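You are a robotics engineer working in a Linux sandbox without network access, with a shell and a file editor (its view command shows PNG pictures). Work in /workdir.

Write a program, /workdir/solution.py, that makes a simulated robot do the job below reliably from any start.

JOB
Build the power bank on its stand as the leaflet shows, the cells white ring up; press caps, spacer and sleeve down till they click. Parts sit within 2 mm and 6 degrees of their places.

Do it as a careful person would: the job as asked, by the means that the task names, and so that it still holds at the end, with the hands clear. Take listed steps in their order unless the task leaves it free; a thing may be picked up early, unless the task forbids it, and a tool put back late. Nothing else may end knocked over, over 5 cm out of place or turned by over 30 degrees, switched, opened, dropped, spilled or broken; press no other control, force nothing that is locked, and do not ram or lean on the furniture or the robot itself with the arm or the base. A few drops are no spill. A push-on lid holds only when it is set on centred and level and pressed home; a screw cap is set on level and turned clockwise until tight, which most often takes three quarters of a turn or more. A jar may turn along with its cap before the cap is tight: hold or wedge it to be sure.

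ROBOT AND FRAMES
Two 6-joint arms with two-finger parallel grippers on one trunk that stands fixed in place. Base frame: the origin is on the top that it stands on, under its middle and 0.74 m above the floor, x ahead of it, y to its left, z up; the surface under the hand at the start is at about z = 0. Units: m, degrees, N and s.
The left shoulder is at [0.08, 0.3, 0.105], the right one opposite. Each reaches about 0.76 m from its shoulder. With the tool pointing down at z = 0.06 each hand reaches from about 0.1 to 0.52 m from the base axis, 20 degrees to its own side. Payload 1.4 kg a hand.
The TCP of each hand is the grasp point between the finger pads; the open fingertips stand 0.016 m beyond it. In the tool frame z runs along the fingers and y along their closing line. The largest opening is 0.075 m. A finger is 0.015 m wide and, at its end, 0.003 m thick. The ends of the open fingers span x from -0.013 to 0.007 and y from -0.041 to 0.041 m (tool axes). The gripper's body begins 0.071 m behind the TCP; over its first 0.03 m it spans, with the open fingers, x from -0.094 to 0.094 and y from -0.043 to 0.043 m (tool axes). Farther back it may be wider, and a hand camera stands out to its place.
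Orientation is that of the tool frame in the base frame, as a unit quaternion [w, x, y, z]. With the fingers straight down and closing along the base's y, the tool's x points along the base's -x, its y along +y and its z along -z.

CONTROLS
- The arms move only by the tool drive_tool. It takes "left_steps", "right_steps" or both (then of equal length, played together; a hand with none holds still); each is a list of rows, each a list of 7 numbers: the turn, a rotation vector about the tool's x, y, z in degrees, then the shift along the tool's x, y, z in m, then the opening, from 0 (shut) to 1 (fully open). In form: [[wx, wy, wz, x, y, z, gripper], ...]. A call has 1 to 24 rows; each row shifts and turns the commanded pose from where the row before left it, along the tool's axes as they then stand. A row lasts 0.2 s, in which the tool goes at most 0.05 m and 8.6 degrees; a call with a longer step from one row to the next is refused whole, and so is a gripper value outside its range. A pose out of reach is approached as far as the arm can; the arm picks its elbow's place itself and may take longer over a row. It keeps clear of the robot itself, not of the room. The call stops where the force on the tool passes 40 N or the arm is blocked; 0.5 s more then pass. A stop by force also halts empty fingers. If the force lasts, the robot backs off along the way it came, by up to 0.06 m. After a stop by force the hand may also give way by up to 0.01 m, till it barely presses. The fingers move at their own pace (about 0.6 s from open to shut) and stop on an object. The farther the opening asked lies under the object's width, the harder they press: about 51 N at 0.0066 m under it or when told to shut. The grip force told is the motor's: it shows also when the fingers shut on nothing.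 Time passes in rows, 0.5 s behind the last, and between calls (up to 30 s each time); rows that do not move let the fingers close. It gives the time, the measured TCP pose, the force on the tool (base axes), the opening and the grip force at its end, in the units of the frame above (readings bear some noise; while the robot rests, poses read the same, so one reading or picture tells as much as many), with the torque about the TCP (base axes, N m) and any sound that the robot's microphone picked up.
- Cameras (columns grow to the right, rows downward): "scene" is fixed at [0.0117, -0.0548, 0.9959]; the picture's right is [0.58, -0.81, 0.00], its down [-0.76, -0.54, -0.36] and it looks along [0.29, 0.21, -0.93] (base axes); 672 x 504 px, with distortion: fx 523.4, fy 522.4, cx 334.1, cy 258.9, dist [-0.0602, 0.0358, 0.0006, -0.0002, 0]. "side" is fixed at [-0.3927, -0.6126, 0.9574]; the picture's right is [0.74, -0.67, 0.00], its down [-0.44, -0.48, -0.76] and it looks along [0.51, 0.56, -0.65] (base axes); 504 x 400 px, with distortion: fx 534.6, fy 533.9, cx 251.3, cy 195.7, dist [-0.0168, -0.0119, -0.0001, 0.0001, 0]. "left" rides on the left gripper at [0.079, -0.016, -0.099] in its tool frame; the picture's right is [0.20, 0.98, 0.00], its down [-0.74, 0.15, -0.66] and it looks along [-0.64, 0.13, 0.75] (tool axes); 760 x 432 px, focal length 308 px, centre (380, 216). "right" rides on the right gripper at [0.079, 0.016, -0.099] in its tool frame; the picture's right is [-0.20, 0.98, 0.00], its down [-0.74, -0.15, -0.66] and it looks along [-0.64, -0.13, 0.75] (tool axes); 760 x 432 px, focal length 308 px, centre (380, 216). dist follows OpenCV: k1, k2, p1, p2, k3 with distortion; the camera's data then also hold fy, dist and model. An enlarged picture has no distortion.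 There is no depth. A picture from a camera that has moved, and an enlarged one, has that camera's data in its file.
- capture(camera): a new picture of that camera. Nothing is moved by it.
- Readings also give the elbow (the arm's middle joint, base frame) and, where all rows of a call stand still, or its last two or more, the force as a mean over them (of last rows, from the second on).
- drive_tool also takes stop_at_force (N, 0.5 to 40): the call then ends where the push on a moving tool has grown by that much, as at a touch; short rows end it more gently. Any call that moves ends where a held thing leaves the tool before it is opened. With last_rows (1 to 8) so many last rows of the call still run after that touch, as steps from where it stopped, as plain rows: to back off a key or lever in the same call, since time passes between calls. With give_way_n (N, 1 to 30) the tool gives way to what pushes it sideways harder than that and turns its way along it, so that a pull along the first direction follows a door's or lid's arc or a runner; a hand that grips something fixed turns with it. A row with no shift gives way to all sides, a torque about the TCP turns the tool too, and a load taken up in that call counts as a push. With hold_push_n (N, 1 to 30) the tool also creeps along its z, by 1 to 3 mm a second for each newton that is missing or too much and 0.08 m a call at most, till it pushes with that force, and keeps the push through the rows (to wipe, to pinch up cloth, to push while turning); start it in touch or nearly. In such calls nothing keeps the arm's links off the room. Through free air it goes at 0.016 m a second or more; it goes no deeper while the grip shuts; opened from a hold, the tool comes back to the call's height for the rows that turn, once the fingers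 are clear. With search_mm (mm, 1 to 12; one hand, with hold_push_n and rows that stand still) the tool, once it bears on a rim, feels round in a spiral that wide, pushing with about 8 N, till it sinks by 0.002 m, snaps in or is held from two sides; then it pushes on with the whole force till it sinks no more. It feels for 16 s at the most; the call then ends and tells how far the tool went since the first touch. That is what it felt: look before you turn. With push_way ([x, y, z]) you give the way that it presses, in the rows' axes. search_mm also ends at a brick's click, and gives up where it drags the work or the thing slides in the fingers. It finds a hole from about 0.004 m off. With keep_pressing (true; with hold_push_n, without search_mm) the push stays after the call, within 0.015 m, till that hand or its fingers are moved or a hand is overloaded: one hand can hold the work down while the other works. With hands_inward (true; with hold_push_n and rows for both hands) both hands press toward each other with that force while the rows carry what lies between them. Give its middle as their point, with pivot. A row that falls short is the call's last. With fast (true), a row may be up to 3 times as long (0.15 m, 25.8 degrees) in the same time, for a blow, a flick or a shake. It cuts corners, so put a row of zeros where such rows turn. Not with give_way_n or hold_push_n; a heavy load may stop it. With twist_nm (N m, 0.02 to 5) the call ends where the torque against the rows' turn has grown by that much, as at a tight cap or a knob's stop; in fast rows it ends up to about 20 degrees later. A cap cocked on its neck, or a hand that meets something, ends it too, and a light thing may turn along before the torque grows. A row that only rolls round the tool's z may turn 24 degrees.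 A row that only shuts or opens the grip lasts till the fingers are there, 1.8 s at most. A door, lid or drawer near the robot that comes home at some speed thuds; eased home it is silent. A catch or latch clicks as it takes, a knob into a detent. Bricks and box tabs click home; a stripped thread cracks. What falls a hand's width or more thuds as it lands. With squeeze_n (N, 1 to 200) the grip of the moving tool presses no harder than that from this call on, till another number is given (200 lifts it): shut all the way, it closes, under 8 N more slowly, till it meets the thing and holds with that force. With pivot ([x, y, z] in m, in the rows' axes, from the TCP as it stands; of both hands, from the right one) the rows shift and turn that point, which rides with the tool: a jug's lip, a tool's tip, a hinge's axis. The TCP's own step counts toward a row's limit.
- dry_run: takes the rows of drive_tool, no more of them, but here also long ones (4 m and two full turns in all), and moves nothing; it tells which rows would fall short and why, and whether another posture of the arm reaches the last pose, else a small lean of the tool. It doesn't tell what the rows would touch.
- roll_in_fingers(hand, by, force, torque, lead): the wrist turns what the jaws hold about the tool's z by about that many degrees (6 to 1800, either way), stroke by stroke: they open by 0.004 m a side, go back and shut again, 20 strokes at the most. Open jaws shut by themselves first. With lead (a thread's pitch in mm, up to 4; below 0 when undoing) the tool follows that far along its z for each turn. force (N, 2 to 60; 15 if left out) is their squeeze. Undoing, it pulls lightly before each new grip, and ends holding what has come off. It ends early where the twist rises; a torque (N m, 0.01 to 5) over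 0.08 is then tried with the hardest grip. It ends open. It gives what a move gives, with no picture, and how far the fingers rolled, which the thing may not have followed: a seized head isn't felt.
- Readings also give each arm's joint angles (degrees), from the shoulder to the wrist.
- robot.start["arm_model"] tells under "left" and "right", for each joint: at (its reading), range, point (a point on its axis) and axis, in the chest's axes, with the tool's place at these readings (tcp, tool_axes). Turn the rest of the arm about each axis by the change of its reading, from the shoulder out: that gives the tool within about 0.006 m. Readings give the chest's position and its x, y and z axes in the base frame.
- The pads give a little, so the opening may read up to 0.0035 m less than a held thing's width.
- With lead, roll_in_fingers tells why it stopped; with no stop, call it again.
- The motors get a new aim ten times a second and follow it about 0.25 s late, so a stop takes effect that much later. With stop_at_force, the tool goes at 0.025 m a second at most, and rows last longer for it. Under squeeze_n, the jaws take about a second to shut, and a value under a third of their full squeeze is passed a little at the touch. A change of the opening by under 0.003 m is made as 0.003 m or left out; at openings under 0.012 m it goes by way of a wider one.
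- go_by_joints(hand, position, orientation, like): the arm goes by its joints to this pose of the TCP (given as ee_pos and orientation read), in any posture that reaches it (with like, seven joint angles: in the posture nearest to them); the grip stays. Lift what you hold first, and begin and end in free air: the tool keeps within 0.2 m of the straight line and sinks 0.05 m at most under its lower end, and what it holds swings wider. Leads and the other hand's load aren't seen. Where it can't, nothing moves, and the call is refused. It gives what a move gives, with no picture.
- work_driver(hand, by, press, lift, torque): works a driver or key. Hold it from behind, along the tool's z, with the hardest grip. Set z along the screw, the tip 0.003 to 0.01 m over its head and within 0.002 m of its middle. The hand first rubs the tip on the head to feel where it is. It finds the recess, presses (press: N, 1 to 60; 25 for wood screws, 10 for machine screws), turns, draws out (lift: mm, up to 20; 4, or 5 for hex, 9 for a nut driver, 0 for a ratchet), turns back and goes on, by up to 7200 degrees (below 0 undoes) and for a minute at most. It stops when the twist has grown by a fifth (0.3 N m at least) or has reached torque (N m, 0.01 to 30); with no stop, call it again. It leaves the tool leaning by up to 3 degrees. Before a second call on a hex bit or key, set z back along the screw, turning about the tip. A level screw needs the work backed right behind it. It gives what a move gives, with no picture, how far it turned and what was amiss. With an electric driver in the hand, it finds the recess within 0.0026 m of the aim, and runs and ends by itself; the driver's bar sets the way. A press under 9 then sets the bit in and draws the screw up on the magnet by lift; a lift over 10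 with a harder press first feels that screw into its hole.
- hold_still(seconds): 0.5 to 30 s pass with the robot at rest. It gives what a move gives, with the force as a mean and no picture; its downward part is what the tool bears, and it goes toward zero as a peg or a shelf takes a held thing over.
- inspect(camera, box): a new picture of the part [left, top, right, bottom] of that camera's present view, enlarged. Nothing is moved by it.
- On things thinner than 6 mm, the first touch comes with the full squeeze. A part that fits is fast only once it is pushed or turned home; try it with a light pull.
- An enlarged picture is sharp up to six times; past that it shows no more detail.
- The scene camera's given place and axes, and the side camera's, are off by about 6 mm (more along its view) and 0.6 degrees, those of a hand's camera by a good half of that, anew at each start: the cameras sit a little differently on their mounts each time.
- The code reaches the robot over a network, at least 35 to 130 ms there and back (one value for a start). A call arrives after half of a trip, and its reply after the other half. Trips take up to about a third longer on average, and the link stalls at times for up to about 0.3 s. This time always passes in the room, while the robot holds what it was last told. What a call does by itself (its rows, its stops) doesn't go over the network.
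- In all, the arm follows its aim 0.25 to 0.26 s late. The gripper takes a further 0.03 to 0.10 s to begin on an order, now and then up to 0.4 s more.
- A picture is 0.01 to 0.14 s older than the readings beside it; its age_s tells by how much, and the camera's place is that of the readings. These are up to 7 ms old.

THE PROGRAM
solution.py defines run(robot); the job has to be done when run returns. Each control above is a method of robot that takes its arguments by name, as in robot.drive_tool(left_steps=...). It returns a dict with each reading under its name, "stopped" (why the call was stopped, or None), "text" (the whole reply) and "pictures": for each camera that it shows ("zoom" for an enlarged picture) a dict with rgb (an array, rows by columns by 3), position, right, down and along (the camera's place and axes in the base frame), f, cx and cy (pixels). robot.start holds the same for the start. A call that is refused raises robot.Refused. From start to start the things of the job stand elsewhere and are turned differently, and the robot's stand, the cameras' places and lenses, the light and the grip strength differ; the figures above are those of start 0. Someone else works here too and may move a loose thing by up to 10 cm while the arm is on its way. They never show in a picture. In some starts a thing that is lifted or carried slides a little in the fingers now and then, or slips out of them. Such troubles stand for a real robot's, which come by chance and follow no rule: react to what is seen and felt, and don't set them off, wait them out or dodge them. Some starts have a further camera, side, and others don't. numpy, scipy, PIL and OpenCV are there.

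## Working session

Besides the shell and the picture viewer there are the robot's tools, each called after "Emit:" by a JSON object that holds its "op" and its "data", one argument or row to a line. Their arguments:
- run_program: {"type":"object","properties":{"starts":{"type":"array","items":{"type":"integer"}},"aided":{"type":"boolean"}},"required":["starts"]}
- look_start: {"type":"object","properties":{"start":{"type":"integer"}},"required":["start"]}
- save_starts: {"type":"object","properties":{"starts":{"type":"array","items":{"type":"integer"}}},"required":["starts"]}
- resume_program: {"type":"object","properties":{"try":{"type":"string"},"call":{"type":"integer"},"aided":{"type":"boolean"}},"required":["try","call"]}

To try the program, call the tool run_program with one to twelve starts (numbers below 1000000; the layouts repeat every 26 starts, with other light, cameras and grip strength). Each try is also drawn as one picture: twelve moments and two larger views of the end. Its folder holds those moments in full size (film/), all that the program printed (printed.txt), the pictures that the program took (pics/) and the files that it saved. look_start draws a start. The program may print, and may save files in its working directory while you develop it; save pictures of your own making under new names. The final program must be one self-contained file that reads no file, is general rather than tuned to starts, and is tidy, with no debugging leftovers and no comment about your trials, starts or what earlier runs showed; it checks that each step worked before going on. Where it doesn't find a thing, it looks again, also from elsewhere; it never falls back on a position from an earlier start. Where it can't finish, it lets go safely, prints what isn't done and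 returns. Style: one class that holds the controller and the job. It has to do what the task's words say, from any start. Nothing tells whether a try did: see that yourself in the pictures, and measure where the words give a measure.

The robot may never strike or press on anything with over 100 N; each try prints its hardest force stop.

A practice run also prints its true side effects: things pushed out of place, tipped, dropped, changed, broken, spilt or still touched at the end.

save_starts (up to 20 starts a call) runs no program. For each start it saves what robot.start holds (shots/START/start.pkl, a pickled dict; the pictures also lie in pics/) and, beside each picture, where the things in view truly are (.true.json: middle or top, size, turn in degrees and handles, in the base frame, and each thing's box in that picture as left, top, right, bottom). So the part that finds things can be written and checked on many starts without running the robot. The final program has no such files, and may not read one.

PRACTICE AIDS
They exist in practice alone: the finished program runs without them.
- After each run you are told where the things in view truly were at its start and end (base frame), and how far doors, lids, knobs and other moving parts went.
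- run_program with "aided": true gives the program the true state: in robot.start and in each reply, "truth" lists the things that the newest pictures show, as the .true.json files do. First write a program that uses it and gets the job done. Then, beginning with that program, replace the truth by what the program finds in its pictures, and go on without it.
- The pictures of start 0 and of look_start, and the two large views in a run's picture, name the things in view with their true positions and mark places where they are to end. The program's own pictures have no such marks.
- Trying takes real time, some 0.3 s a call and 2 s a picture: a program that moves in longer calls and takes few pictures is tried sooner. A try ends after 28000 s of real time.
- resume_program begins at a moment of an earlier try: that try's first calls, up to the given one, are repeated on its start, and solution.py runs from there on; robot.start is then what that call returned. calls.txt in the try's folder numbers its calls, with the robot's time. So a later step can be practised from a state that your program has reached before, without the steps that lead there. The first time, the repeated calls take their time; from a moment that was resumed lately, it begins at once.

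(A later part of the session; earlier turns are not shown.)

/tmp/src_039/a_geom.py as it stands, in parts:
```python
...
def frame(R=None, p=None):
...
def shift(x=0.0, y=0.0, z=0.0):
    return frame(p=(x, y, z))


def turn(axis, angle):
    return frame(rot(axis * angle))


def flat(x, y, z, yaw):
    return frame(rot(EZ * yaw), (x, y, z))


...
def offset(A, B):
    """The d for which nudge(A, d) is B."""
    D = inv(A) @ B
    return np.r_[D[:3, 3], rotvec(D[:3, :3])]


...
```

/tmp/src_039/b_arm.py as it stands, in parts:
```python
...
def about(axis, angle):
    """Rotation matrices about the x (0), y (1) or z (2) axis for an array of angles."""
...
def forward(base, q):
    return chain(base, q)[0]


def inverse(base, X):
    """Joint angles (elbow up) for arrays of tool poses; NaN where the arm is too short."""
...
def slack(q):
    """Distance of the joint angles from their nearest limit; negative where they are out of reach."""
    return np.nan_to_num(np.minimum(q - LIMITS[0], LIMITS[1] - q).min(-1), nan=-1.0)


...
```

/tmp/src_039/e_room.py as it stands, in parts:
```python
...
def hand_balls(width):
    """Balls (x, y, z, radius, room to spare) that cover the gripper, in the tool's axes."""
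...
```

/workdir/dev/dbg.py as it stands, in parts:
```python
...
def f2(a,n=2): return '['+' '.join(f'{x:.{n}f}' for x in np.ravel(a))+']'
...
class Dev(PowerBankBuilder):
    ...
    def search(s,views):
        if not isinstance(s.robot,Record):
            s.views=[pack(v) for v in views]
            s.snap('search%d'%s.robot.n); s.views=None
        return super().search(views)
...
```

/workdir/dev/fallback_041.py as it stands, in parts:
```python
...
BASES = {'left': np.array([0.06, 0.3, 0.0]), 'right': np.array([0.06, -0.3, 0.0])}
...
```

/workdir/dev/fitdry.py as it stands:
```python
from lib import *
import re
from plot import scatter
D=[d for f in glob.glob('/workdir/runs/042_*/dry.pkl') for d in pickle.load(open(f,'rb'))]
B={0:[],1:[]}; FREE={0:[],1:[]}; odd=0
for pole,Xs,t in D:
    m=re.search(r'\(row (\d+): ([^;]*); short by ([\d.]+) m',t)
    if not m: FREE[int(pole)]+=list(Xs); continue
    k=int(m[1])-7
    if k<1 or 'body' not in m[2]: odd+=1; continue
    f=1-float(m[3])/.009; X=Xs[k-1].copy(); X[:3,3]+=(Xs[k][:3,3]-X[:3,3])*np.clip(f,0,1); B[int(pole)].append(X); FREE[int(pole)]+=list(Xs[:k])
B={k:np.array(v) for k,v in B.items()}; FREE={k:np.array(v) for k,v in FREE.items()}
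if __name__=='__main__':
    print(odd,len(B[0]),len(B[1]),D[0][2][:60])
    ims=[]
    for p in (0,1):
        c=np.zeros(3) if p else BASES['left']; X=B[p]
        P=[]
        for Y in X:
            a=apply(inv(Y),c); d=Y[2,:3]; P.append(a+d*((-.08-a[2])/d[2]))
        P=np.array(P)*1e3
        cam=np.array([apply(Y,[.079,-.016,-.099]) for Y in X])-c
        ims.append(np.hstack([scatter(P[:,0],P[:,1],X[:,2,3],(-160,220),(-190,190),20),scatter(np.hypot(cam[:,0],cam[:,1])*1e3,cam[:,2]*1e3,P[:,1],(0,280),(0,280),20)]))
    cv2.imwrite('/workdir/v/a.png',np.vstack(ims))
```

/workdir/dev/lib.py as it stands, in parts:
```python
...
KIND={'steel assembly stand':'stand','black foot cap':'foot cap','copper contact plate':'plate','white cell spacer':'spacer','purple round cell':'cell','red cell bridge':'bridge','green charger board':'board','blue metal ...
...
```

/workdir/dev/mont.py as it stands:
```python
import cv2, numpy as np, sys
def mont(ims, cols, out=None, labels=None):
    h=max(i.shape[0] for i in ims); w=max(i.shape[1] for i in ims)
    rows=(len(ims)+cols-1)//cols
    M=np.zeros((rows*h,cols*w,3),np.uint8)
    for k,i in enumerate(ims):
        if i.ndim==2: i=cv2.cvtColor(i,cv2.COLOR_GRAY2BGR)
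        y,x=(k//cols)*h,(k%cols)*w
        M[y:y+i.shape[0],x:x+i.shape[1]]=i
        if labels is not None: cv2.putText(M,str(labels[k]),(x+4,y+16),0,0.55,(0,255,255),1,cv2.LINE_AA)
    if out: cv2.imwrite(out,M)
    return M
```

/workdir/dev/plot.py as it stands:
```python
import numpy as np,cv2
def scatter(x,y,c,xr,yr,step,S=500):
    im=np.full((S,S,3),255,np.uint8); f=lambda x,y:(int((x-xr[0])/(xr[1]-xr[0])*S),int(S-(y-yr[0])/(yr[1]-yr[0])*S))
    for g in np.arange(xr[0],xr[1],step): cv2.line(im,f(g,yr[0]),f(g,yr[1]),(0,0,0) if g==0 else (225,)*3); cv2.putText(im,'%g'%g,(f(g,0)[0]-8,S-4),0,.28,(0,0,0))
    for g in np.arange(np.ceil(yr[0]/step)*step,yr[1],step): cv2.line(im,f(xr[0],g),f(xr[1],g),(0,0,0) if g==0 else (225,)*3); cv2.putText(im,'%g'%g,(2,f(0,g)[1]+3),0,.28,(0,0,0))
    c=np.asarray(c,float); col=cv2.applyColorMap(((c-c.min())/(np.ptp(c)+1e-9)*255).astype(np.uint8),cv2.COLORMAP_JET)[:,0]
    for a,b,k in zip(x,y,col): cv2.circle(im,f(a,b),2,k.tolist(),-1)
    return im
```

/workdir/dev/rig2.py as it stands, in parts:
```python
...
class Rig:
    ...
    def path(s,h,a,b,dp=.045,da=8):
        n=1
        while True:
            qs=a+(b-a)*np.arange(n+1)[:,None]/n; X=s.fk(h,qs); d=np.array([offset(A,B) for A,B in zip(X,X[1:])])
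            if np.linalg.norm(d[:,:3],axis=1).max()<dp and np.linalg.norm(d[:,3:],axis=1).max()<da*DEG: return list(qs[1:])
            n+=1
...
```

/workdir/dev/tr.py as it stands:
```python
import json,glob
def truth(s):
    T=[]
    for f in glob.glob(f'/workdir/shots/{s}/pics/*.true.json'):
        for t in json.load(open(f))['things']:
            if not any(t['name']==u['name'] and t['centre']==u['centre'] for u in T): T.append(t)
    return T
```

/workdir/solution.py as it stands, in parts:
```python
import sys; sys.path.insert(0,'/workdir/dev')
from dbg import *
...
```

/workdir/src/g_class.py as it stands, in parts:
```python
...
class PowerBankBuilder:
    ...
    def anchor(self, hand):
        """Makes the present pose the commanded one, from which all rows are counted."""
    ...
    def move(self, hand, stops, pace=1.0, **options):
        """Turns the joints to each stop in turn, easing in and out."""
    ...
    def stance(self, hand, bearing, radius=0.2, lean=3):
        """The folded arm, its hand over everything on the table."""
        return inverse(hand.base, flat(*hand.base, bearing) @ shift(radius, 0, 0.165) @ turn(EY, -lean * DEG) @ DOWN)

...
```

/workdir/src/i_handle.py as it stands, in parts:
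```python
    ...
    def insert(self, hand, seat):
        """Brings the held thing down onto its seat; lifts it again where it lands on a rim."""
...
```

```bash
cd /workdir; export OMP_NUM_THREADS=1; cat > dev/fitdry5.py <<'E'
from fitdry import *
from scipy.optimize import least_squares
hb=hand_balls(.0375); hb=hb[np.abs(hb[:,:2]-[.079,.012]).sum(1)>1e-6]; hb[np.abs(hb[:,0]-.079)<1e-6,1]=-.016
def cen(X,b): return b[:,:3]@np.swapaxes(X[:,:3,:3],1,2)+X[:,None,:3,3]
def sdf(D): D=np.stack(D); return np.linalg.norm(np.maximum(D,0),axis=0)+np.minimum(D.max(0),0)
def data(X,c):
    C=cen(X,hb)-c; q=inverse(BASES['left'],X); return C,C@about(2,q[:,0]),q
def body(d,v,parts=False):
    C,L,q=d; x,y,z=np.moveaxis(C,-1,0); u,w,_=np.moveaxis(L,-1,0)
    P=np.stack([sdf([np.abs(x)-v[0],np.abs(y)-v[1],z-v[2]]),sdf([np.abs(x)-v[3],np.abs(y)-v[4],z-v[5]]),sdf([np.hypot(u-.02,z-.105)-v[6],np.abs(w)-v[7]])])-v[8]
    return P if parts else P.min(0)
def pole(d,v,parts=False):
    C,L,q=d; x,y,z=np.moveaxis(C,-1,0); r=np.hypot(x,y)
    P=np.stack([sdf([r-v[0],z-v[1]]),sdf([r-v[2],z-v[3]])])-v[4]
    return P if parts else P.min(0)
def pole2(d,v,parts=False):
    C,L,q=d; x,y,z=np.moveaxis(C,-1,0)
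    P=np.stack([sdf([np.abs(x)-v[0],np.abs(y)-v[1],z-v[2]])])-v[3]
    return P if parts else P.min(0)
for p,fn,x0 in ((0,body,[.04,.1,.02,.035,.035,.07,.03,.035,.03]),(0,body,[.05,.11,.04,.045,.045,.07,.04,.035,.02]),(1,pole,[.05,.02,.02,.08,.03]),(1,pole2,[.03,.03,.05,.04])):
    c=np.zeros(3) if p else BASES['left']; C=data(B[p],c); F=data(FREE[p][::3],c)
    res=lambda v:np.r_[(fn(C,v)-hb[:,3]).min(1),np.minimum((fn(F,v)-hb[:,3]).min(1),0)]*1e3
    s=least_squares(res,x0,loss='soft_l1',f_scale=3,x_scale=.01); r=res(s.x); n=len(B[p])
    print(p,s.x*1e3,np.percentile(r[:n],[1,5,25,50,75,95,99]).round(0),np.percentile(r[n:],[0,1,5]).round(0))
    j=(fn(C,s.x)-hb[:,3]).argmin(1); m=(fn(C,s.x,True)-hb[:,3]).min(2).argmin(0); print(np.bincount(m))
    for k in np.unique(j):
        if (j==k).sum()>14: print('  ',hb[k]*1e3,(j==k).sum(),np.percentile(r[:n][j==k],[10,50,90]).round(0))
E
python3 dev/fitdry5.py
```

```text
0 [128.608 214.662 139.054 148.969 147.126 186.432 154.199  85.361 -84.858] [-14.  -9.  -3.   1.   5.  10.  14.] [-15.  -7.  -0.]
[102  72 262]
   [ 4.   20.15 14.5   1.5   0.  ] 20 [-14.  -0.   9.]
   [ -3.    29.75 -32.    11.     3.  ] 35 [-7. -2.  4.]
   [ -8.    32.75 -50.    14.     4.  ] 29 [-4.  1.  6.]
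   [ -3.   -29.75 -32.    11.     3.  ] 23 [-4. -1.  4.]
   [ -8.   -32.75 -50.    14.     4.  ] 27 [-1.  2.  7.]
   [-11.  27. -64.  18.   5.] 24 [-5.  5.  9.]
   [ 79. -16. -99.  20.   5.] 89 [-9. -1.  8.]
0 [ 641.251  720.164  656.645 2020.715 -842.724 -249.796  665.458  596.697 -595.558] [-13.  -9.  -2.   1.   6.  12.  21.] [-14.  -7.  -1.]
[126   0 310]
   [ -3.    29.75 -32.    11.     3.  ] 34 [-7. -2.  4.]
   [ -8.    32.75 -50.    14.     4.  ] 32 [-5.  1.  7.]
   [ -3.   -29.75 -32.    11.     3.  ] 24 [-5.  0. 12.]
   [ -8.   -32.75 -50.    14.     4.  ] 26 [-1.  1.  6.]
   [-11. -27. -64.  18.   5.] 21 [2. 5. 9.]
   [-11.  27. -64.  18.   5.] 28 [-6.  4.  8.]
   [ 79. -16. -99.  20.   5.] 74 [-10.  -3.   8.]
   [ 20.   0. -85.  16.   5.] 15 [-4.  4. 22.]
1 [-30.135  20.883 -90.481 144.039 105.364] [-17. -13.  -3.   2.   7.  16.  33.] [-30. -10.  -0.]
[177  79]
   [-80.    32.75 -50.    14.     4.  ] 15 [-14.   7.  33.]
   [ -3.   -20.15  14.5    1.5    0.  ] 19 [ 1.  4. 11.]
   [  4.   -20.15  14.5    1.5    0.  ] 31 [-4.  6. 10.]
   [ -3.   -29.75 -32.    11.     3.  ] 20 [-3.  4.  8.]
   [-80.   -32.75 -50.    14.     4.  ] 57 [-13.   1.  11.]
   [ 79. -16. -99.  20.   5.] 48 [-10.  -2.   6.]
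1 [-392970.078 -329470.514 -231607.275  562763.126] [-18. -12.  -3.   3.  10.  16.  21.] [-36. -12.  -1.]
[256]
   [-80.    32.75 -50.    14.     4.  ] 19 [-12.   1.  14.]
   [ -3.   -20.15  14.5    1.5    0.  ] 15 [-0.  8. 12.]
   [  4.   -20.15  14.5    1.5    0.  ] 30 [-1.  7. 14.]
   [ -3.   -29.75 -32.    11.     3.  ] 18 [ 6. 10. 16.]
   [-80.   -32.75 -50.    14.     4.  ] 63 [-10.   4.  11.]
   [ 79. -16. -99.  20.   5.] 54 [-13.  -4.   7.]
```

```bash
cd /workdir; export OMP_NUM_THREADS=1; grep -h -E "PLAN dust|TROUBLE|width dust|TEXT.*body" runs/039_start5/log.txt runs/036_start5/log.txt runs/040_start2/log.txt | cut -c1-200 | head -30; python3 - <<'E'
import sys; sys.path.insert(0,'dev')
from lib import *
for s in range(26):
    T=truth(s); o=[]
    for t in (T.values() if isinstance(T,dict) else T):
        if t['name'] not in KIND: continue
        c=np.array(t['centre'][:2]); d=[np.linalg.norm(c-b) for b in ([.06,.3],[0,0],[.06,-.3])]
        if d[0]<.165 or d[1]<.14 or d[2]<.165: o.append('%s(%.0f,%.0f y%.0f) %s%.0f'%(KIND[t['name']],*c*1e3,t['yaw'],'LPR'[np.argmin(d)],min(d)*1e3))
    print(s,'; '.join(o))
E
```

```text
224 TROUBLE the left arm was stopped: stopped in row 17 (left hand): the held thing left the tool; the commanded pose is now the measured one
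253 TROUBLE the stand is not in sight
272 TROUBLE the stand is not in sight
288 TROUBLE the left arm was stopped: stopped in row 6 (left hand): the held thing left the tool; the commanded pose is now the measured one
340 TROUBLE the stand is not in sight
382 TROUBLE the left arm was stopped: stopped in row 6 (left hand): the held thing left the tool; the commanded pose is now the measured one
401 TROUBLE the cell is not where it was
461 TROUBLE the cell does not go in
337 TROUBLE the sleeve sits badly in the fingers
358 TROUBLE the sleeve sits badly in the fingers
429 PLAN dust cap [234 379 -0] left lean -20 z 21 cost 1.7 seat 26/-1
437 width dust cap 11.10
467 PLAN dust cap [120 268 0] left lean -30 z 21 cost 94.2 seat -26/-1
   TEXT left hand out of reach, approached as far as the arm can: row 15 (row 15: the arm would meet the robot's body; short by 0.012 m and 5.0 degrees)
468 TROUBLE the left arm was stopped: out of reach
469 PLAN dust cap [120 268 0] left lean -30 z 21 cost 98.2 seat -26/-1
   TEXT left hand out of reach, approached as far as the arm can: row 3 (row 3: the arm would meet the robot's body; short by 0.011 m and 3.0 degrees)
471 TROUBLE the left arm was stopped: out of reach
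471 PLAN dust cap [120 268 0] left lean -30 z 21 cost 102.2 seat -26/-1
   TEXT left hand out of reach, approached as far as the arm can: row 1 (row 1: the arm would meet the robot's body; short by 0.012 m and 3.0 degrees)
472 TROUBLE the left arm was stopped: out of reach
472 PLAN dust cap [120 268 0] left lean -30 z 21 cost 106.2 seat -26/-1
   TEXT left hand out of reach, approached as far as the arm can: row 1 (row 1: the arm would meet the robot's body; short by 0.012 m and 3.0 degrees)
473 TROUBLE the left arm was stopped: out of reach
473 PLAN dust cap [120 268 0] left lean -30 z 21 cost 110.2 seat -26/-1
   TEXT left hand out of reach, approached as far as the arm can: row 1 (row 1: the arm would meet the robot's body; short by 0.012 m and 3.0 degrees)
474 TROUBLE the left arm was stopped: out of reach
474 PLAN dust cap [120 268 0] left lean -30 z 21 cost 114.2 seat -26/-1
   TEXT left hand out of reach, approached as far as the arm can: row 1 (row 1: the arm would meet the robot's body; short by 0.011 m and 3.0 degrees)
475 TROUBLE the left arm was stopped: out of reach
0 cell(47,105 y92) P115; foot cap(210,358 y-116) L161; spacer(112,-1 y-58) P112; dust cap(125,169 y-95) L146
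1 foot cap(189,350 y-101) L138; dust cap(109,181 y170) L129
2 cell(126,182 y-138) L135; dust cap(180,275 y147) L123
3 cell(209,-342 y149) R155; spacer(114,6 y109) P114; top cap(128,-160 y-98) R156
4 cell(160,179 y-43) L157
5 cell(171,199 y-99) L150; top cap(167,395 y63) L143; dust cap(123,267 y173) L71
6 cell(172,180 y27) L164; foot cap(169,395 y-111) L145
7 top cap(149,-167 y-111) R160
8 cell(-5,-161 y-149) R153; sleeve(193,-277 y87) R135
9 cell(123,-41 y92) P130; bridge(149,386 y14) L124
10 cell(118,30 y-153) P122; cell(182,208 y80) L153
11 top cap(172,-197 y101) R152
12 bridge(114,181 y-105) L131; top cap(129,36 y1) P134
13 top cap(186,245 y5) L137
14 cell(112,144 y-146) L164; spacer(133,-195 y-72) R128; dust cap(84,64 y-157) P106
15 cell(213,297 y-76) L153; spacer(150,221 y16) L120; top cap(176,408 y170) L158
16 
17 spacer(109,-146 y47) R162; top cap(83,78 y81) P114
18 spacer(175,208 y127) L147
19 cell(156,170 y-12) L162; cell(187,320 y79) L129; bridge(97,426 y1) L131; dust cap(196,263 y-126) L141
20 spacer(155,262 y-68) L102
21 cell(54,69 y85) P88; cell(100,-79 y6) P127
22 stand(206,341 y94) L152; top cap(42,145 y-10) P151; dust cap(87,31 y30) P92
23 bridge(111,169 y-175) L141; foot cap(203,339 y-85) L148; top cap(98,89 y10) P132
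24 spacer(179,-246 y169) R131; dust cap(189,-316 y-86) R130
25 cell(185,-212 y161) R153; foot cap(203,323 y-96) L145; spacer(60,-145 y-60) R155; top cap(58,141 y-67) P152
```

```bash
cd /workdir; cat > dev/sol_dry.py <<'E'
import sys,re; sys.path.insert(0,'/workdir/dev')
from dbg import *
def rows(Xs,o=.5): return [[*(d[3:]/DEG).tolist(),*d[:3].tolist(),o] for d in (offset(A,B) for A,B in zip(Xs,Xs[1:]))]
def run(robot):
    b=Dev(robot); b.keep=False
    for h in b.hands:
        be=h.read[0]; b.anchor(h); b.move(h,[b.stance(h,be,.32,10),b.stance(h,be)])
    L,R=b.hands
    b.move(R,[b.stance(R,-60*DEG)])
    def edge(c,a,z,Rr,o=.5,r0=.23):
        u=np.array([np.cos(a*DEG),np.sin(a*DEG),0]); Xs=np.array([frame(p=c+u*r+EZ*z)@Rr for r in r0-np.arange(18)*.011])
        q=inverse(L.base,Xs); n=int(np.argmin(np.r_[slack(q)>1*DEG,False]))
        if n<2: return '  ?'
        t=robot.dry_run(left_steps=rows(list(forward(L.base,np.linspace(L.aim,q[0],7)))[:-1]+list(Xs[:n]),o))['text']
        m=re.search(r'\(row (\d+): ([^;]*); short by ([\d.]+) m',t)
        if not m: return '<%.0f'%(1e3*(r0-(n-1)*.011))
        return ('%.0f'%(1e3*(r0-(int(m[1])-7)*.011+float(m[3])))) + ('' if 'body' in m[2] else '!')
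    zs=(.016,.03,.05,.07,.09,.11,.13)
    for name,c,As in (('base',L.base,(0,30,60,90)),('pole',np.zeros(3),(0,45,90))):
        for yaw in (0,90,-90):
            for a in As:
                g=a*(name=='base')+yaw-70*(name=='pole')
                print(name,'yaw',g,'bearing',a,*[edge(c,a,z,turn(EZ,g*DEG)@DOWN) for z in zs])
    print('open',[edge(L.base,0,.03,turn(EZ,90*DEG)@DOWN,o) for o in (0,.5,1)])
    for a in (50,70,90): print('probe pole',a,*[edge(np.zeros(3),a,z,turn(EZ,(a+180)*DEG)@turn(EY,-70*DEG)@DOWN,0,.2-.06*(a>60)) for z in (.02,.05,.08,.12,.16,.2,.3)])
    for lean in (20,40,55): print('inward',lean,*[edge(L.base,0,z,turn(EY,lean*DEG)@DOWN,0) for z in zs])
    # hand to hand
    for name,A,Bq in (('opposed',0,0),('crossed',0,90)):
      for o in (.15,.5):
        for off in (0,.03,.06):
            C=shift(.27,0,.2); XL=C@turn(EX,-90*DEG)@DOWN@turn(EZ,np.pi/2)@shift(z=-TIP); XR=C@turn(EX,90*DEG)@DOWN@turn(EZ,-np.pi/2+Bq*DEG)@shift(off,0,-TIP)
            gaps=.1-np.arange(14)*.01; XRs=[XR@shift(z=-g) for g in gaps]; ql=inverse(L.base,XL); qr=inverse(R.base,np.array(XRs))
            t=robot.dry_run(left_steps=rows(list(forward(L.base,np.linspace(L.aim,ql,11)))+[XL]*13,.15),right_steps=rows(list(forward(R.base,np.linspace(R.aim,qr[0],11)))+XRs[1:],o))['text']
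            print(name,o,off,f2(ql/DEG,0),f2(qr[-1]/DEG,0),t[:260])
E
cp dev/sol_dry.py solution.py
```

```text
(no output)
```

Emit:
{"op": "run_program", "data": {
  "starts": [5]
}}

```text
start 5: the program ran to its end; ended at 33 s after 169 calls; force stops 0; side effects: none; picture: runs/043_start5/film.png
truly, at the start (base frame, m): steel assembly stand middle [0.318, 0.335, 0.009], turned -91.0 degrees; copper contact plate middle [0.286, 0.569, 0.015], turned -87.0 degrees; purple round cell middle [0.171, 0.199, 0.033], turned -99.0 degrees; purple round cell middle [0.305, 0.218, 0.033], turned 109.0 degrees; purple round cell middle [0.231, 0.149, 0.033], turned 70.0 degrees; purple round cell middle [0.312, 0.041, 0.033], turned 33.0 degrees; purple round cell middle [0.438, 0.341, 0.033], turned -170.0 degrees; red cell bridge middle [0.097, 0.527, 0.008], turned 76.0 degrees; green charger board middle [0.397, 0.576, 0.018], turned -87.0 degrees; black foot cap middle [0.23, 0.566, 0.018], turned -87.0 degrees; white cell spacer middle [0.158, 0.018, 0.011], turned -1.0 degrees; blue metal sleeve middle [0.474, 0.081, 0.015], turned 163.0 degrees; grey top cap middle [0.167, 0.395, 0.004], turned 63.0 degrees; orange dust cap middle [0.239, 0.377, 0.005], turned -22.0 degrees; orange dust cap middle [0.123, 0.267, 0.005], turned 173.0 degrees; teal phone back middle [0.324, -0.19, 0.031], turned -90.0 degrees
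truly, at the end (base frame, m): steel assembly stand middle [0.318, 0.335, 0.009], turned -91.0 degrees; copper contact plate middle [0.286, 0.569, 0.015], turned -87.0 degrees; purple round cell middle [0.171, 0.199, 0.033], turned -99.0 degrees; purple round cell middle [0.305, 0.218, 0.033], turned 109.0 degrees; purple round cell middle [0.231, 0.149, 0.033], turned 70.0 degrees; purple round cell middle [0.312, 0.041, 0.033], turned 33.0 degrees; purple round cell middle [0.438, 0.341, 0.033], turned -170.0 degrees; red cell bridge middle [0.097, 0.527, 0.008], turned 76.0 degrees; green charger board middle [0.397, 0.576, 0.018], turned -87.0 degrees; black foot cap middle [0.23, 0.566, 0.018], turned -87.0 degrees; white cell spacer middle [0.158, 0.018, 0.011], turned -1.0 degrees; blue metal sleeve middle [0.474, 0.081, 0.015], turned 163.0 degrees; grey top cap middle [0.167, 0.395, 0.004], turned 63.0 degrees; orange dust cap middle [0.239, 0.377, 0.005], turned -22.0 degrees; orange dust cap middle [0.123, 0.267, 0.005], turned 173.0 degrees; black cell holder middle [0.354, 0.155, 0.008], turned -90.0 degrees
base yaw 0 bearing 0 175 172 165 147 120 105 <87
base yaw 30 bearing 30 175 172 165 147 124 105 <87
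base yaw 60 bearing 60 175 171 165 148 126 107 <87
base yaw 90 bearing 90 176 172 164 147 126 107 <87
base yaw 90 bearing 0 142 143 142 136 129 122 <120
base yaw 120 bearing 30 145 144 142 137 128 123 <120
base yaw 150 bearing 60 167 164 155 145 128 123 <120
base yaw 180 bearing 90 179 175 168 164 128 122 <120
base yaw -90 bearing 0 138 142 142 135 128 121 <120
base yaw -60 bearing 30 138 142 142 135 128 121 <120
base yaw -30 bearing 60 162 153 148 146 128 120 <120
base yaw 0 bearing 90 180 175 168 164 129 121 <120
pole yaw -70 bearing 0 115 111 106 91 85 75 65
pole yaw -70 bearing 45 130 121 111 104 92 77 71
pole yaw -70 bearing 90 310 297 260 285 281 278   ?
pole yaw 20 bearing 0 72 72 71 <43 <43 <43 <43
pole yaw 20 bearing 45 124 120 116 109 105 99 94
pole yaw 20 bearing 90   ?   ?   ?   ?   ?   ?   ?
pole yaw -160 bearing 0 148 146 139 123 116 109 101
pole yaw -160 bearing 45 152 152 144 129 121 113 101
pole yaw -160 bearing 90 280 305 285 259 262 140 139
open ['143', '143', '143']
probe pole 50   ?   ?   ?   ?   ?   ?   ?
probe pole 70   ?   ? 201 213 178 168 -28
probe pole 90   ?   ?   ?   ?   ?   ?   ?
inward 20 135 128 119 109 99   ?   ?
inward 40   ?   ?   ?   ?   ?   ?   ?
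inward 55   ?   ?   ?   ?   ?   ?   ?
opposed 0.15 0 [-29 -17 58 -40 -61 0] [35 -13 55 -42 55 -0] every row is in reach
opposed 0.15 0.03 [-29 -17 58 -40 -61 0] [35 -8 59 -51 55 -0] every row is in reach
opposed 0.15 0.06 [-29 -17 58 -40 -61 0] [35 -2 63 -61 55 -0] every row is in reach
opposed 0.5 0 [-29 -17 58 -40 -61 0] [35 -13 55 -42 55 -0] every row is in reach
opposed 0.5 0.03 [-29 -17 58 -40 -61 0] [35 -8 59 -51 55 -0] every row is in reach
opposed 0.5 0.06 [-29 -17 58 -40 -61 0] [35 -2 63 -61 55 -0] every row is in reach
crossed 0.15 0 [-29 -17 58 -40 -61 0] [30 3 53 -56 60 90] every row is in reach
crossed 0.15 0.03 [-29 -17 58 -40 -61 0] [33 -3 59 -56 57 90] every row is in reach
crossed 0.15 0.06 [-29 -17 58 -40 -61 0] [37 -9 64 -55 53 90] every row is in reach
crossed 0.5 0 [-29 -17 58 -40 -61 0] [30 3 53 -56 60 90] every row is in reach
crossed 0.5 0.03 [-29 -17 58 -40 -61 0] [33 -3 59 -56 57 90] every row is in reach
crossed 0.5 0.06 [-29 -17 58 -40 -61 0] [37 -9 64 -55 53 90] every row is in reach
```

```bash
cd /workdir; export OMP_NUM_THREADS=1; cat > dev/fitdry6.py <<'E'
from fitdry import *
from scipy.optimize import least_squares
def cen(X,b): return b[:,:3]@np.swapaxes(X[:,:3,:3],1,2)+X[:,None,:3,3]
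def sdf(D): D=np.stack(D); return np.linalg.norm(np.maximum(D,0),axis=0)+np.minimum(D.max(0),0)
def data(X,c,hb):
    C=cen(X,hb)-c; q=inverse(BASES['left'],X); return C,C@about(2,q[:,0]),q
def body(d,v,parts=False):
    C,L,q=d; x,y,z=np.moveaxis(C,-1,0); u,w,_=np.moveaxis(L,-1,0)
    P=np.stack([sdf([np.abs(x)-v[0],np.abs(y)-v[1],z-v[2]]),sdf([np.hypot(u-.02,z-.105)-v[3],np.abs(w)-v[4]])])-v[5]
    return P if parts else P.min(0)
def pole(d,v,parts=False):
    C,L,q=d; x,y,z=np.moveaxis(C,-1,0); r=np.hypot(x,y)
    P=np.stack([sdf([r-v[0],z-v[1]]),sdf([np.hypot(x-v[4]*z*10,y)-v[2],z-v[3]])])-.03
    return P if parts else P.min(0)
if __name__=='__main__':
  for W in (.075,.05,.03,0):
    hb=hand_balls(W); hb=hb[np.abs(hb[:,:2]-[.079,.012]).sum(1)>1e-6]; hb[np.abs(hb[:,0]-.079)<1e-6,1]=-.016
    for p,fn,x0 in ((0,body,[.04,.1,.02,.03,.035,.03]),(1,pole,[.05,.02,.02,.12,0])):
        c=np.zeros(3) if p else BASES['left']; C=data(B[p],c,hb); F=data(FREE[p][::3],c,hb)
        res=lambda v:np.r_[(fn(C,v)-hb[:,3]).min(1),np.minimum((fn(F,v)-hb[:,3]).min(1),0),(v-x0)*.3]*1e3
        s=least_squares(res,x0,loss='soft_l1',f_scale=3,x_scale=.01); r=res(s.x); n=len(B[p])
        print(W,p,s.x*1e3,np.percentile(r[:n],[1,5,25,50,75,95,99]).round(0),np.percentile(r[n:],[0,1,5]).round(0))
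        j=(fn(C,s.x)-hb[:,3]).argmin(1); m=(fn(C,s.x,True)-hb[:,3]).min(2).argmin(0); print(np.bincount(m))
        for k in np.unique(j):
            if (j==k).sum()>14 and W==.075: print('  ',hb[k]*1e3,(j==k).sum(),np.percentile(r[:n][j==k],[10,50,90]).round(0))
E
python3 dev/fitdry6.py
```

```text
0.075 0 [ 57.368 134.951  77.202  75.358  33.407 -19.988] [-9. -6. -3.  1.  5. 15. 23.] [-15.  -5.   0.]
[116 320]
   [ 4.  38.9 14.5  1.5  0. ] 16 [-2.  3. 17.]
   [ -3.   48.5 -32.   11.    3. ] 39 [-6. -2.  2.]
   [ -8.   51.5 -50.   14.    4. ] 42 [-4.  1.  7.]
   [  5.  -39.5   6.    2.    0. ] 16 [ 1.  5. 14.]
   [ -3.  -48.5 -32.   11.    3. ] 31 [-5. -1.  3.]
   [ -8.  -51.5 -50.   14.    4. ] 39 [-5.  1. 10.]
   [ 79. -16. -99.  20.   5.] 83 [-4.  4. 15.]
   [ 50.   0. -90.  16.   5.] 24 [-5.  1. 13.]
0.075 1 [ 31.646  42.522  -2.496 159.26  -11.087] [-12.  -8.  -2.   1.   5.  15.  29.] [-25. -10.   0.]
[123 133]
   [  4.  -38.9  14.5   1.5   0. ] 27 [-1.  2.  6.]
   [-80.  -51.5 -50.   14.    4. ] 56 [-9.  1.  9.]
   [ 79. -16. -99.  20.   5.] 49 [-4.  2. 14.]
0.05 0 [ 22.456 102.21   37.816  36.733  -2.278  27.941] [-13.  -8.  -2.   1.   5.  12.  19.] [-20.  -7.  -1.]
[134 302]
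0.05 1 [ 41.94   40.226  -1.725 150.242  -7.116] [-13. -10.  -2.   1.   7.  17.  36.] [-26. -10.   0.]
[125 131]
0.03 0 [ 79.809 164.335  84.327 109.127  25.537 -31.676] [-13.  -9.  -2.   1.   5.  14.  19.] [-19.  -9.  -1.]
[119 317]
0.03 1 [ 48.744  42.383  -5.421 149.207  -2.254] [-18. -12.  -3.   2.   9.  21.  37.] [-34. -12.  -0.]
[137 119]
0 0 [ 78.473 180.466  85.745 110.86   28.026 -32.735] [-16. -10.  -2.   1.   6.  14.  20.] [-26. -10.  -2.]
[107 329]
0 1 [ 47.075  60.692 -32.508 180.83   18.266] [-24. -15.  -3.   4.  11.  25.  38.] [-32. -16.  -4.]
[164  92]
```

```bash
cd /workdir; export OMP_NUM_THREADS=1; cat > dev/ex5.py <<'E'
from fitdry6 import *
hb=hand_balls(.075); hb=hb[np.abs(hb[:,:2]-[.079,.012]).sum(1)>1e-6]; hb[np.abs(hb[:,0]-.079)<1e-6,1]=-.016
V=np.array([57.368,134.951,77.202,75.358,33.407,-19.988])*1e-3
P=flat(.123,.267,.005,173*DEG)
opts=[(a,l,r) for a in range(0,360,15) for l in range(-45,46,5) for r in range(-50,51,10)]
X=np.array([P@turn(EZ,a*DEG)@turn(EY,-l*DEG)@DOWN@turn(EX,r*DEG)@shift(z=-TIP) for a,l,r in opts])
low=(X[...,2,:3]@HAND_CORNERS.T).min(-1)+X[...,2,3]
low=np.minimum(low,(cen(X,hand_balls(.025))[...,2]-hand_balls(.025)[:,3]+.012*(hand_balls(.025)[:,3]<.004)).min(1))
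for name in BASES:
    q=inverse(BASES[name],X); C=cen(X,hb)-BASES['left']
    L=C@about(2,np.nan_to_num(q[:,0]) if name=='left' else np.full(len(q),60*DEG))
    m=(body((C,L,q),V)-hb[:,3]).min(1); ok=(slack(q)>2*DEG)&(low>.003)
    for cond in (lambda o:True,lambda o:o[0]%90==0,lambda o:o[0]%90==0 and o[2]==0):
        I=[i for i in np.argsort(-m) if ok[i] and cond(opts[i])][:4]
        for i in I: print(name,opts[i],'margin %.0f low %.0f'%(m[i]*1e3,low[i]*1e3),f2(q[i]/DEG,0) if 0 else (q[i]/DEG).round(0))
        print()
E
python3 dev/ex5.py
```

```text
left (195, -15, -30) margin 10 low 9 [-35.   4.  49.  68.  12. -43.]
left (180, -10, -40) margin 10 low 6 [-54.   8.  49.  70.  20. -50.]
left (195, -20, -20) margin 10 low 11 [-25.   0.  51.  66.   6. -31.]
left (195, -10, -30) margin 9 low 9 [-38.  -0.  51.  68.  14. -47.]

left (180, -10, -40) margin 10 low 6 [-54.   8.  49.  70.  20. -50.]
left (180, -5, -40) margin 7 low 7 [-56.   5.  51.  70.  22. -54.]
left (180, -15, -30) margin 7 low 9 [-45.   2.  50.  67.  15. -38.]
left (180, -10, -30) margin 6 low 9 [-47.  -2.  52.  67.  17. -42.]

left (180, -30, 0) margin -10 low 8 [-14.   5.  49.  66.  -4.  -6.]
left (180, -20, 0) margin -13 low 16 [-15.  -8.  54.  63.  -3.  -8.]
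left (180, -25, 0) margin -14 low 16 [-15.  -1.  52.  64.  -3.  -7.]
left (180, -15, 0) margin -15 low 16 [-16. -14.  56.  63.  -2.  -9.]

right (195, -15, -30) margin 20 low 9 [ 72.  55. -31.  44.  25.  73.]
right (195, -10, -30) margin 19 low 9 [ 73.  52. -28.  41.  20.  72.]
right (195, -10, -20) margin 18 low 12 [ 74.  69. -64.  70.  17.  70.]
right (195, -5, -30) margin 17 low 10 [ 75.  50. -25.  38.  15.  72.]

right (180, -10, -20) margin 13 low 12 [ 76.  55. -37.  53.  12.  86.]
right (180, -15, -20) margin 13 low 11 [ 74.  56. -38.  53.  17.  86.]
right (180, -5, -20) margin 12 low 12 [ 77.  54. -37.  53.   7.  86.]
right (180, -10, -30) margin 12 low 9 [ 75.  45. -14.  30.  12.  88.]

right (270, 25, 0) margin -25 low 15 [ 84.  61. -52.  56.  -0.   1.]
right (270, 30, 0) margin -26 low 15 [ 84.  52. -35.  42.  -0.   1.]
right (270, 35, 0) margin -26 low 14 [ 84.  47. -22.  31.  -0.   1.]
right (270, 40, 0) margin -26 low 14 [ 84.  42. -12.  20.  -0.   1.]
```

```bash
cd /workdir; export OMP_NUM_THREADS=1; cp -r src /tmp/src_043; cat dev/ed.py; cat > dev/fitdry7.py <<'E'
from fitdry import *
from scipy.optimize import least_squares
def cen(X,b): return b[:,:3]@np.swapaxes(X[:,:3,:3],1,2)+X[:,None,:3,3]
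hb=hand_balls(.075); hb=hb[np.abs(hb[:,:2]-[.079,.012]).sum(1)>1e-6]; hb[np.abs(hb[:,0]-.079)<1e-6,1]=-.016
def sdf(D): D=np.stack(D); return np.linalg.norm(np.maximum(D,0),axis=0)+np.minimum(D.max(0),0)
def zone(X,v,b,p):
    C=cen(X,b)
    if p:
        r=np.hypot(C[...,0],C[...,1]); return np.minimum(sdf([r-v[0],C[...,2]-v[1]]),r-v[2]+v[3]*C[...,2]*10)-b[:,3]
    q=inverse(BASES['left'],X); C=C-BASES['left']; S=about(2,q[:,0])@SHOULDER
    return np.minimum(sdf([np.abs(C[...,0])-v[0],np.abs(C[...,1])-v[1],C[...,2]-v[2]]),np.linalg.norm(C-S[:,None],axis=-1)-v[3])-b[:,3]
for name,b in (('all',hb),('few',np.array([(4,39,14,2),(4,-39,14,2),(-5,39,14,2),(-5,-39,14,2),(-3,48,-32,11),(-3,-48,-32,11),(-8,52,-50,14),(-8,-52,-50,14),(-80,52,-50,14),(-80,-52,-50,14),(-45,48,-32,11),(-45,-48,-32,11),(79,0,-99,20),(30,0,-85,20),(-44,0,-120,30)])*1e-3)):
  for p,x0 in ((0,[.04,.11,.05,.055]),(1,[.06,.07,.04,.01])):
    res=lambda v:np.r_[zone(B[p],v,b,p).min(1),np.minimum(zone(FREE[p][::3],v,b,p).min(1),0)]*1e3
    s=least_squares(res,x0,loss='soft_l1',f_scale=3,x_scale=.01); r=res(s.x); n=len(B[p]); low=B[p][:,2,3]<.06
    print(name,p,s.x*1e3,np.percentile(r[:n],[1,5,25,50,75,95,99]).round(0),np.percentile(r[:n][low],[1,5,25,50,75,95,99]).round(0))
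E
python3 dev/fitdry7.py
```

```text
def sub(f,a,b):
    import glob
    f=glob.glob('/workdir/src/'+f+'*.py')[0]
    s=open(f).read(); assert s.count(a)==1,(f,a[:60],s.count(a)); open(f,'w').write(s.replace(a,b))
def between(f,a,z,b):
    """replace from the start of a up to (not including) z"""
    import glob
    f=glob.glob('/workdir/src/'+f+'*.py')[0]
    s=open(f).read(); assert s.count(a)==1,(f,a[:60],s.count(a)); i=s.index(a); j=s.index(z,i+1) if z else len(s); open(f,'w').write(s[:i]+b+s[j:])
all 0 [ 41.328 115.846  56.889  55.089] [-15.  -9.  -3.   1.   4.  13.  25.] [-14. -11.  -3.   2.   5.  10.  16.]
all 1 [63.857 45.262 67.879 35.977] [-9. -7. -2.  1.  3. 14. 31.] [-9. -6. -2.  0.  2.  7. 10.]
few 0 [ 43.887 115.49   58.483  55.24 ] [-25. -10.  -3.   2.   6.  15.  27.] [-25. -13.  -4.   2.   7.  12.  22.]
few 1 [62.651 54.643 67.165 34.709] [-14.  -8.  -2.   1.   5.  27.  35.] [-14.  -9.  -2.   1.   4.  14.  19.]
```

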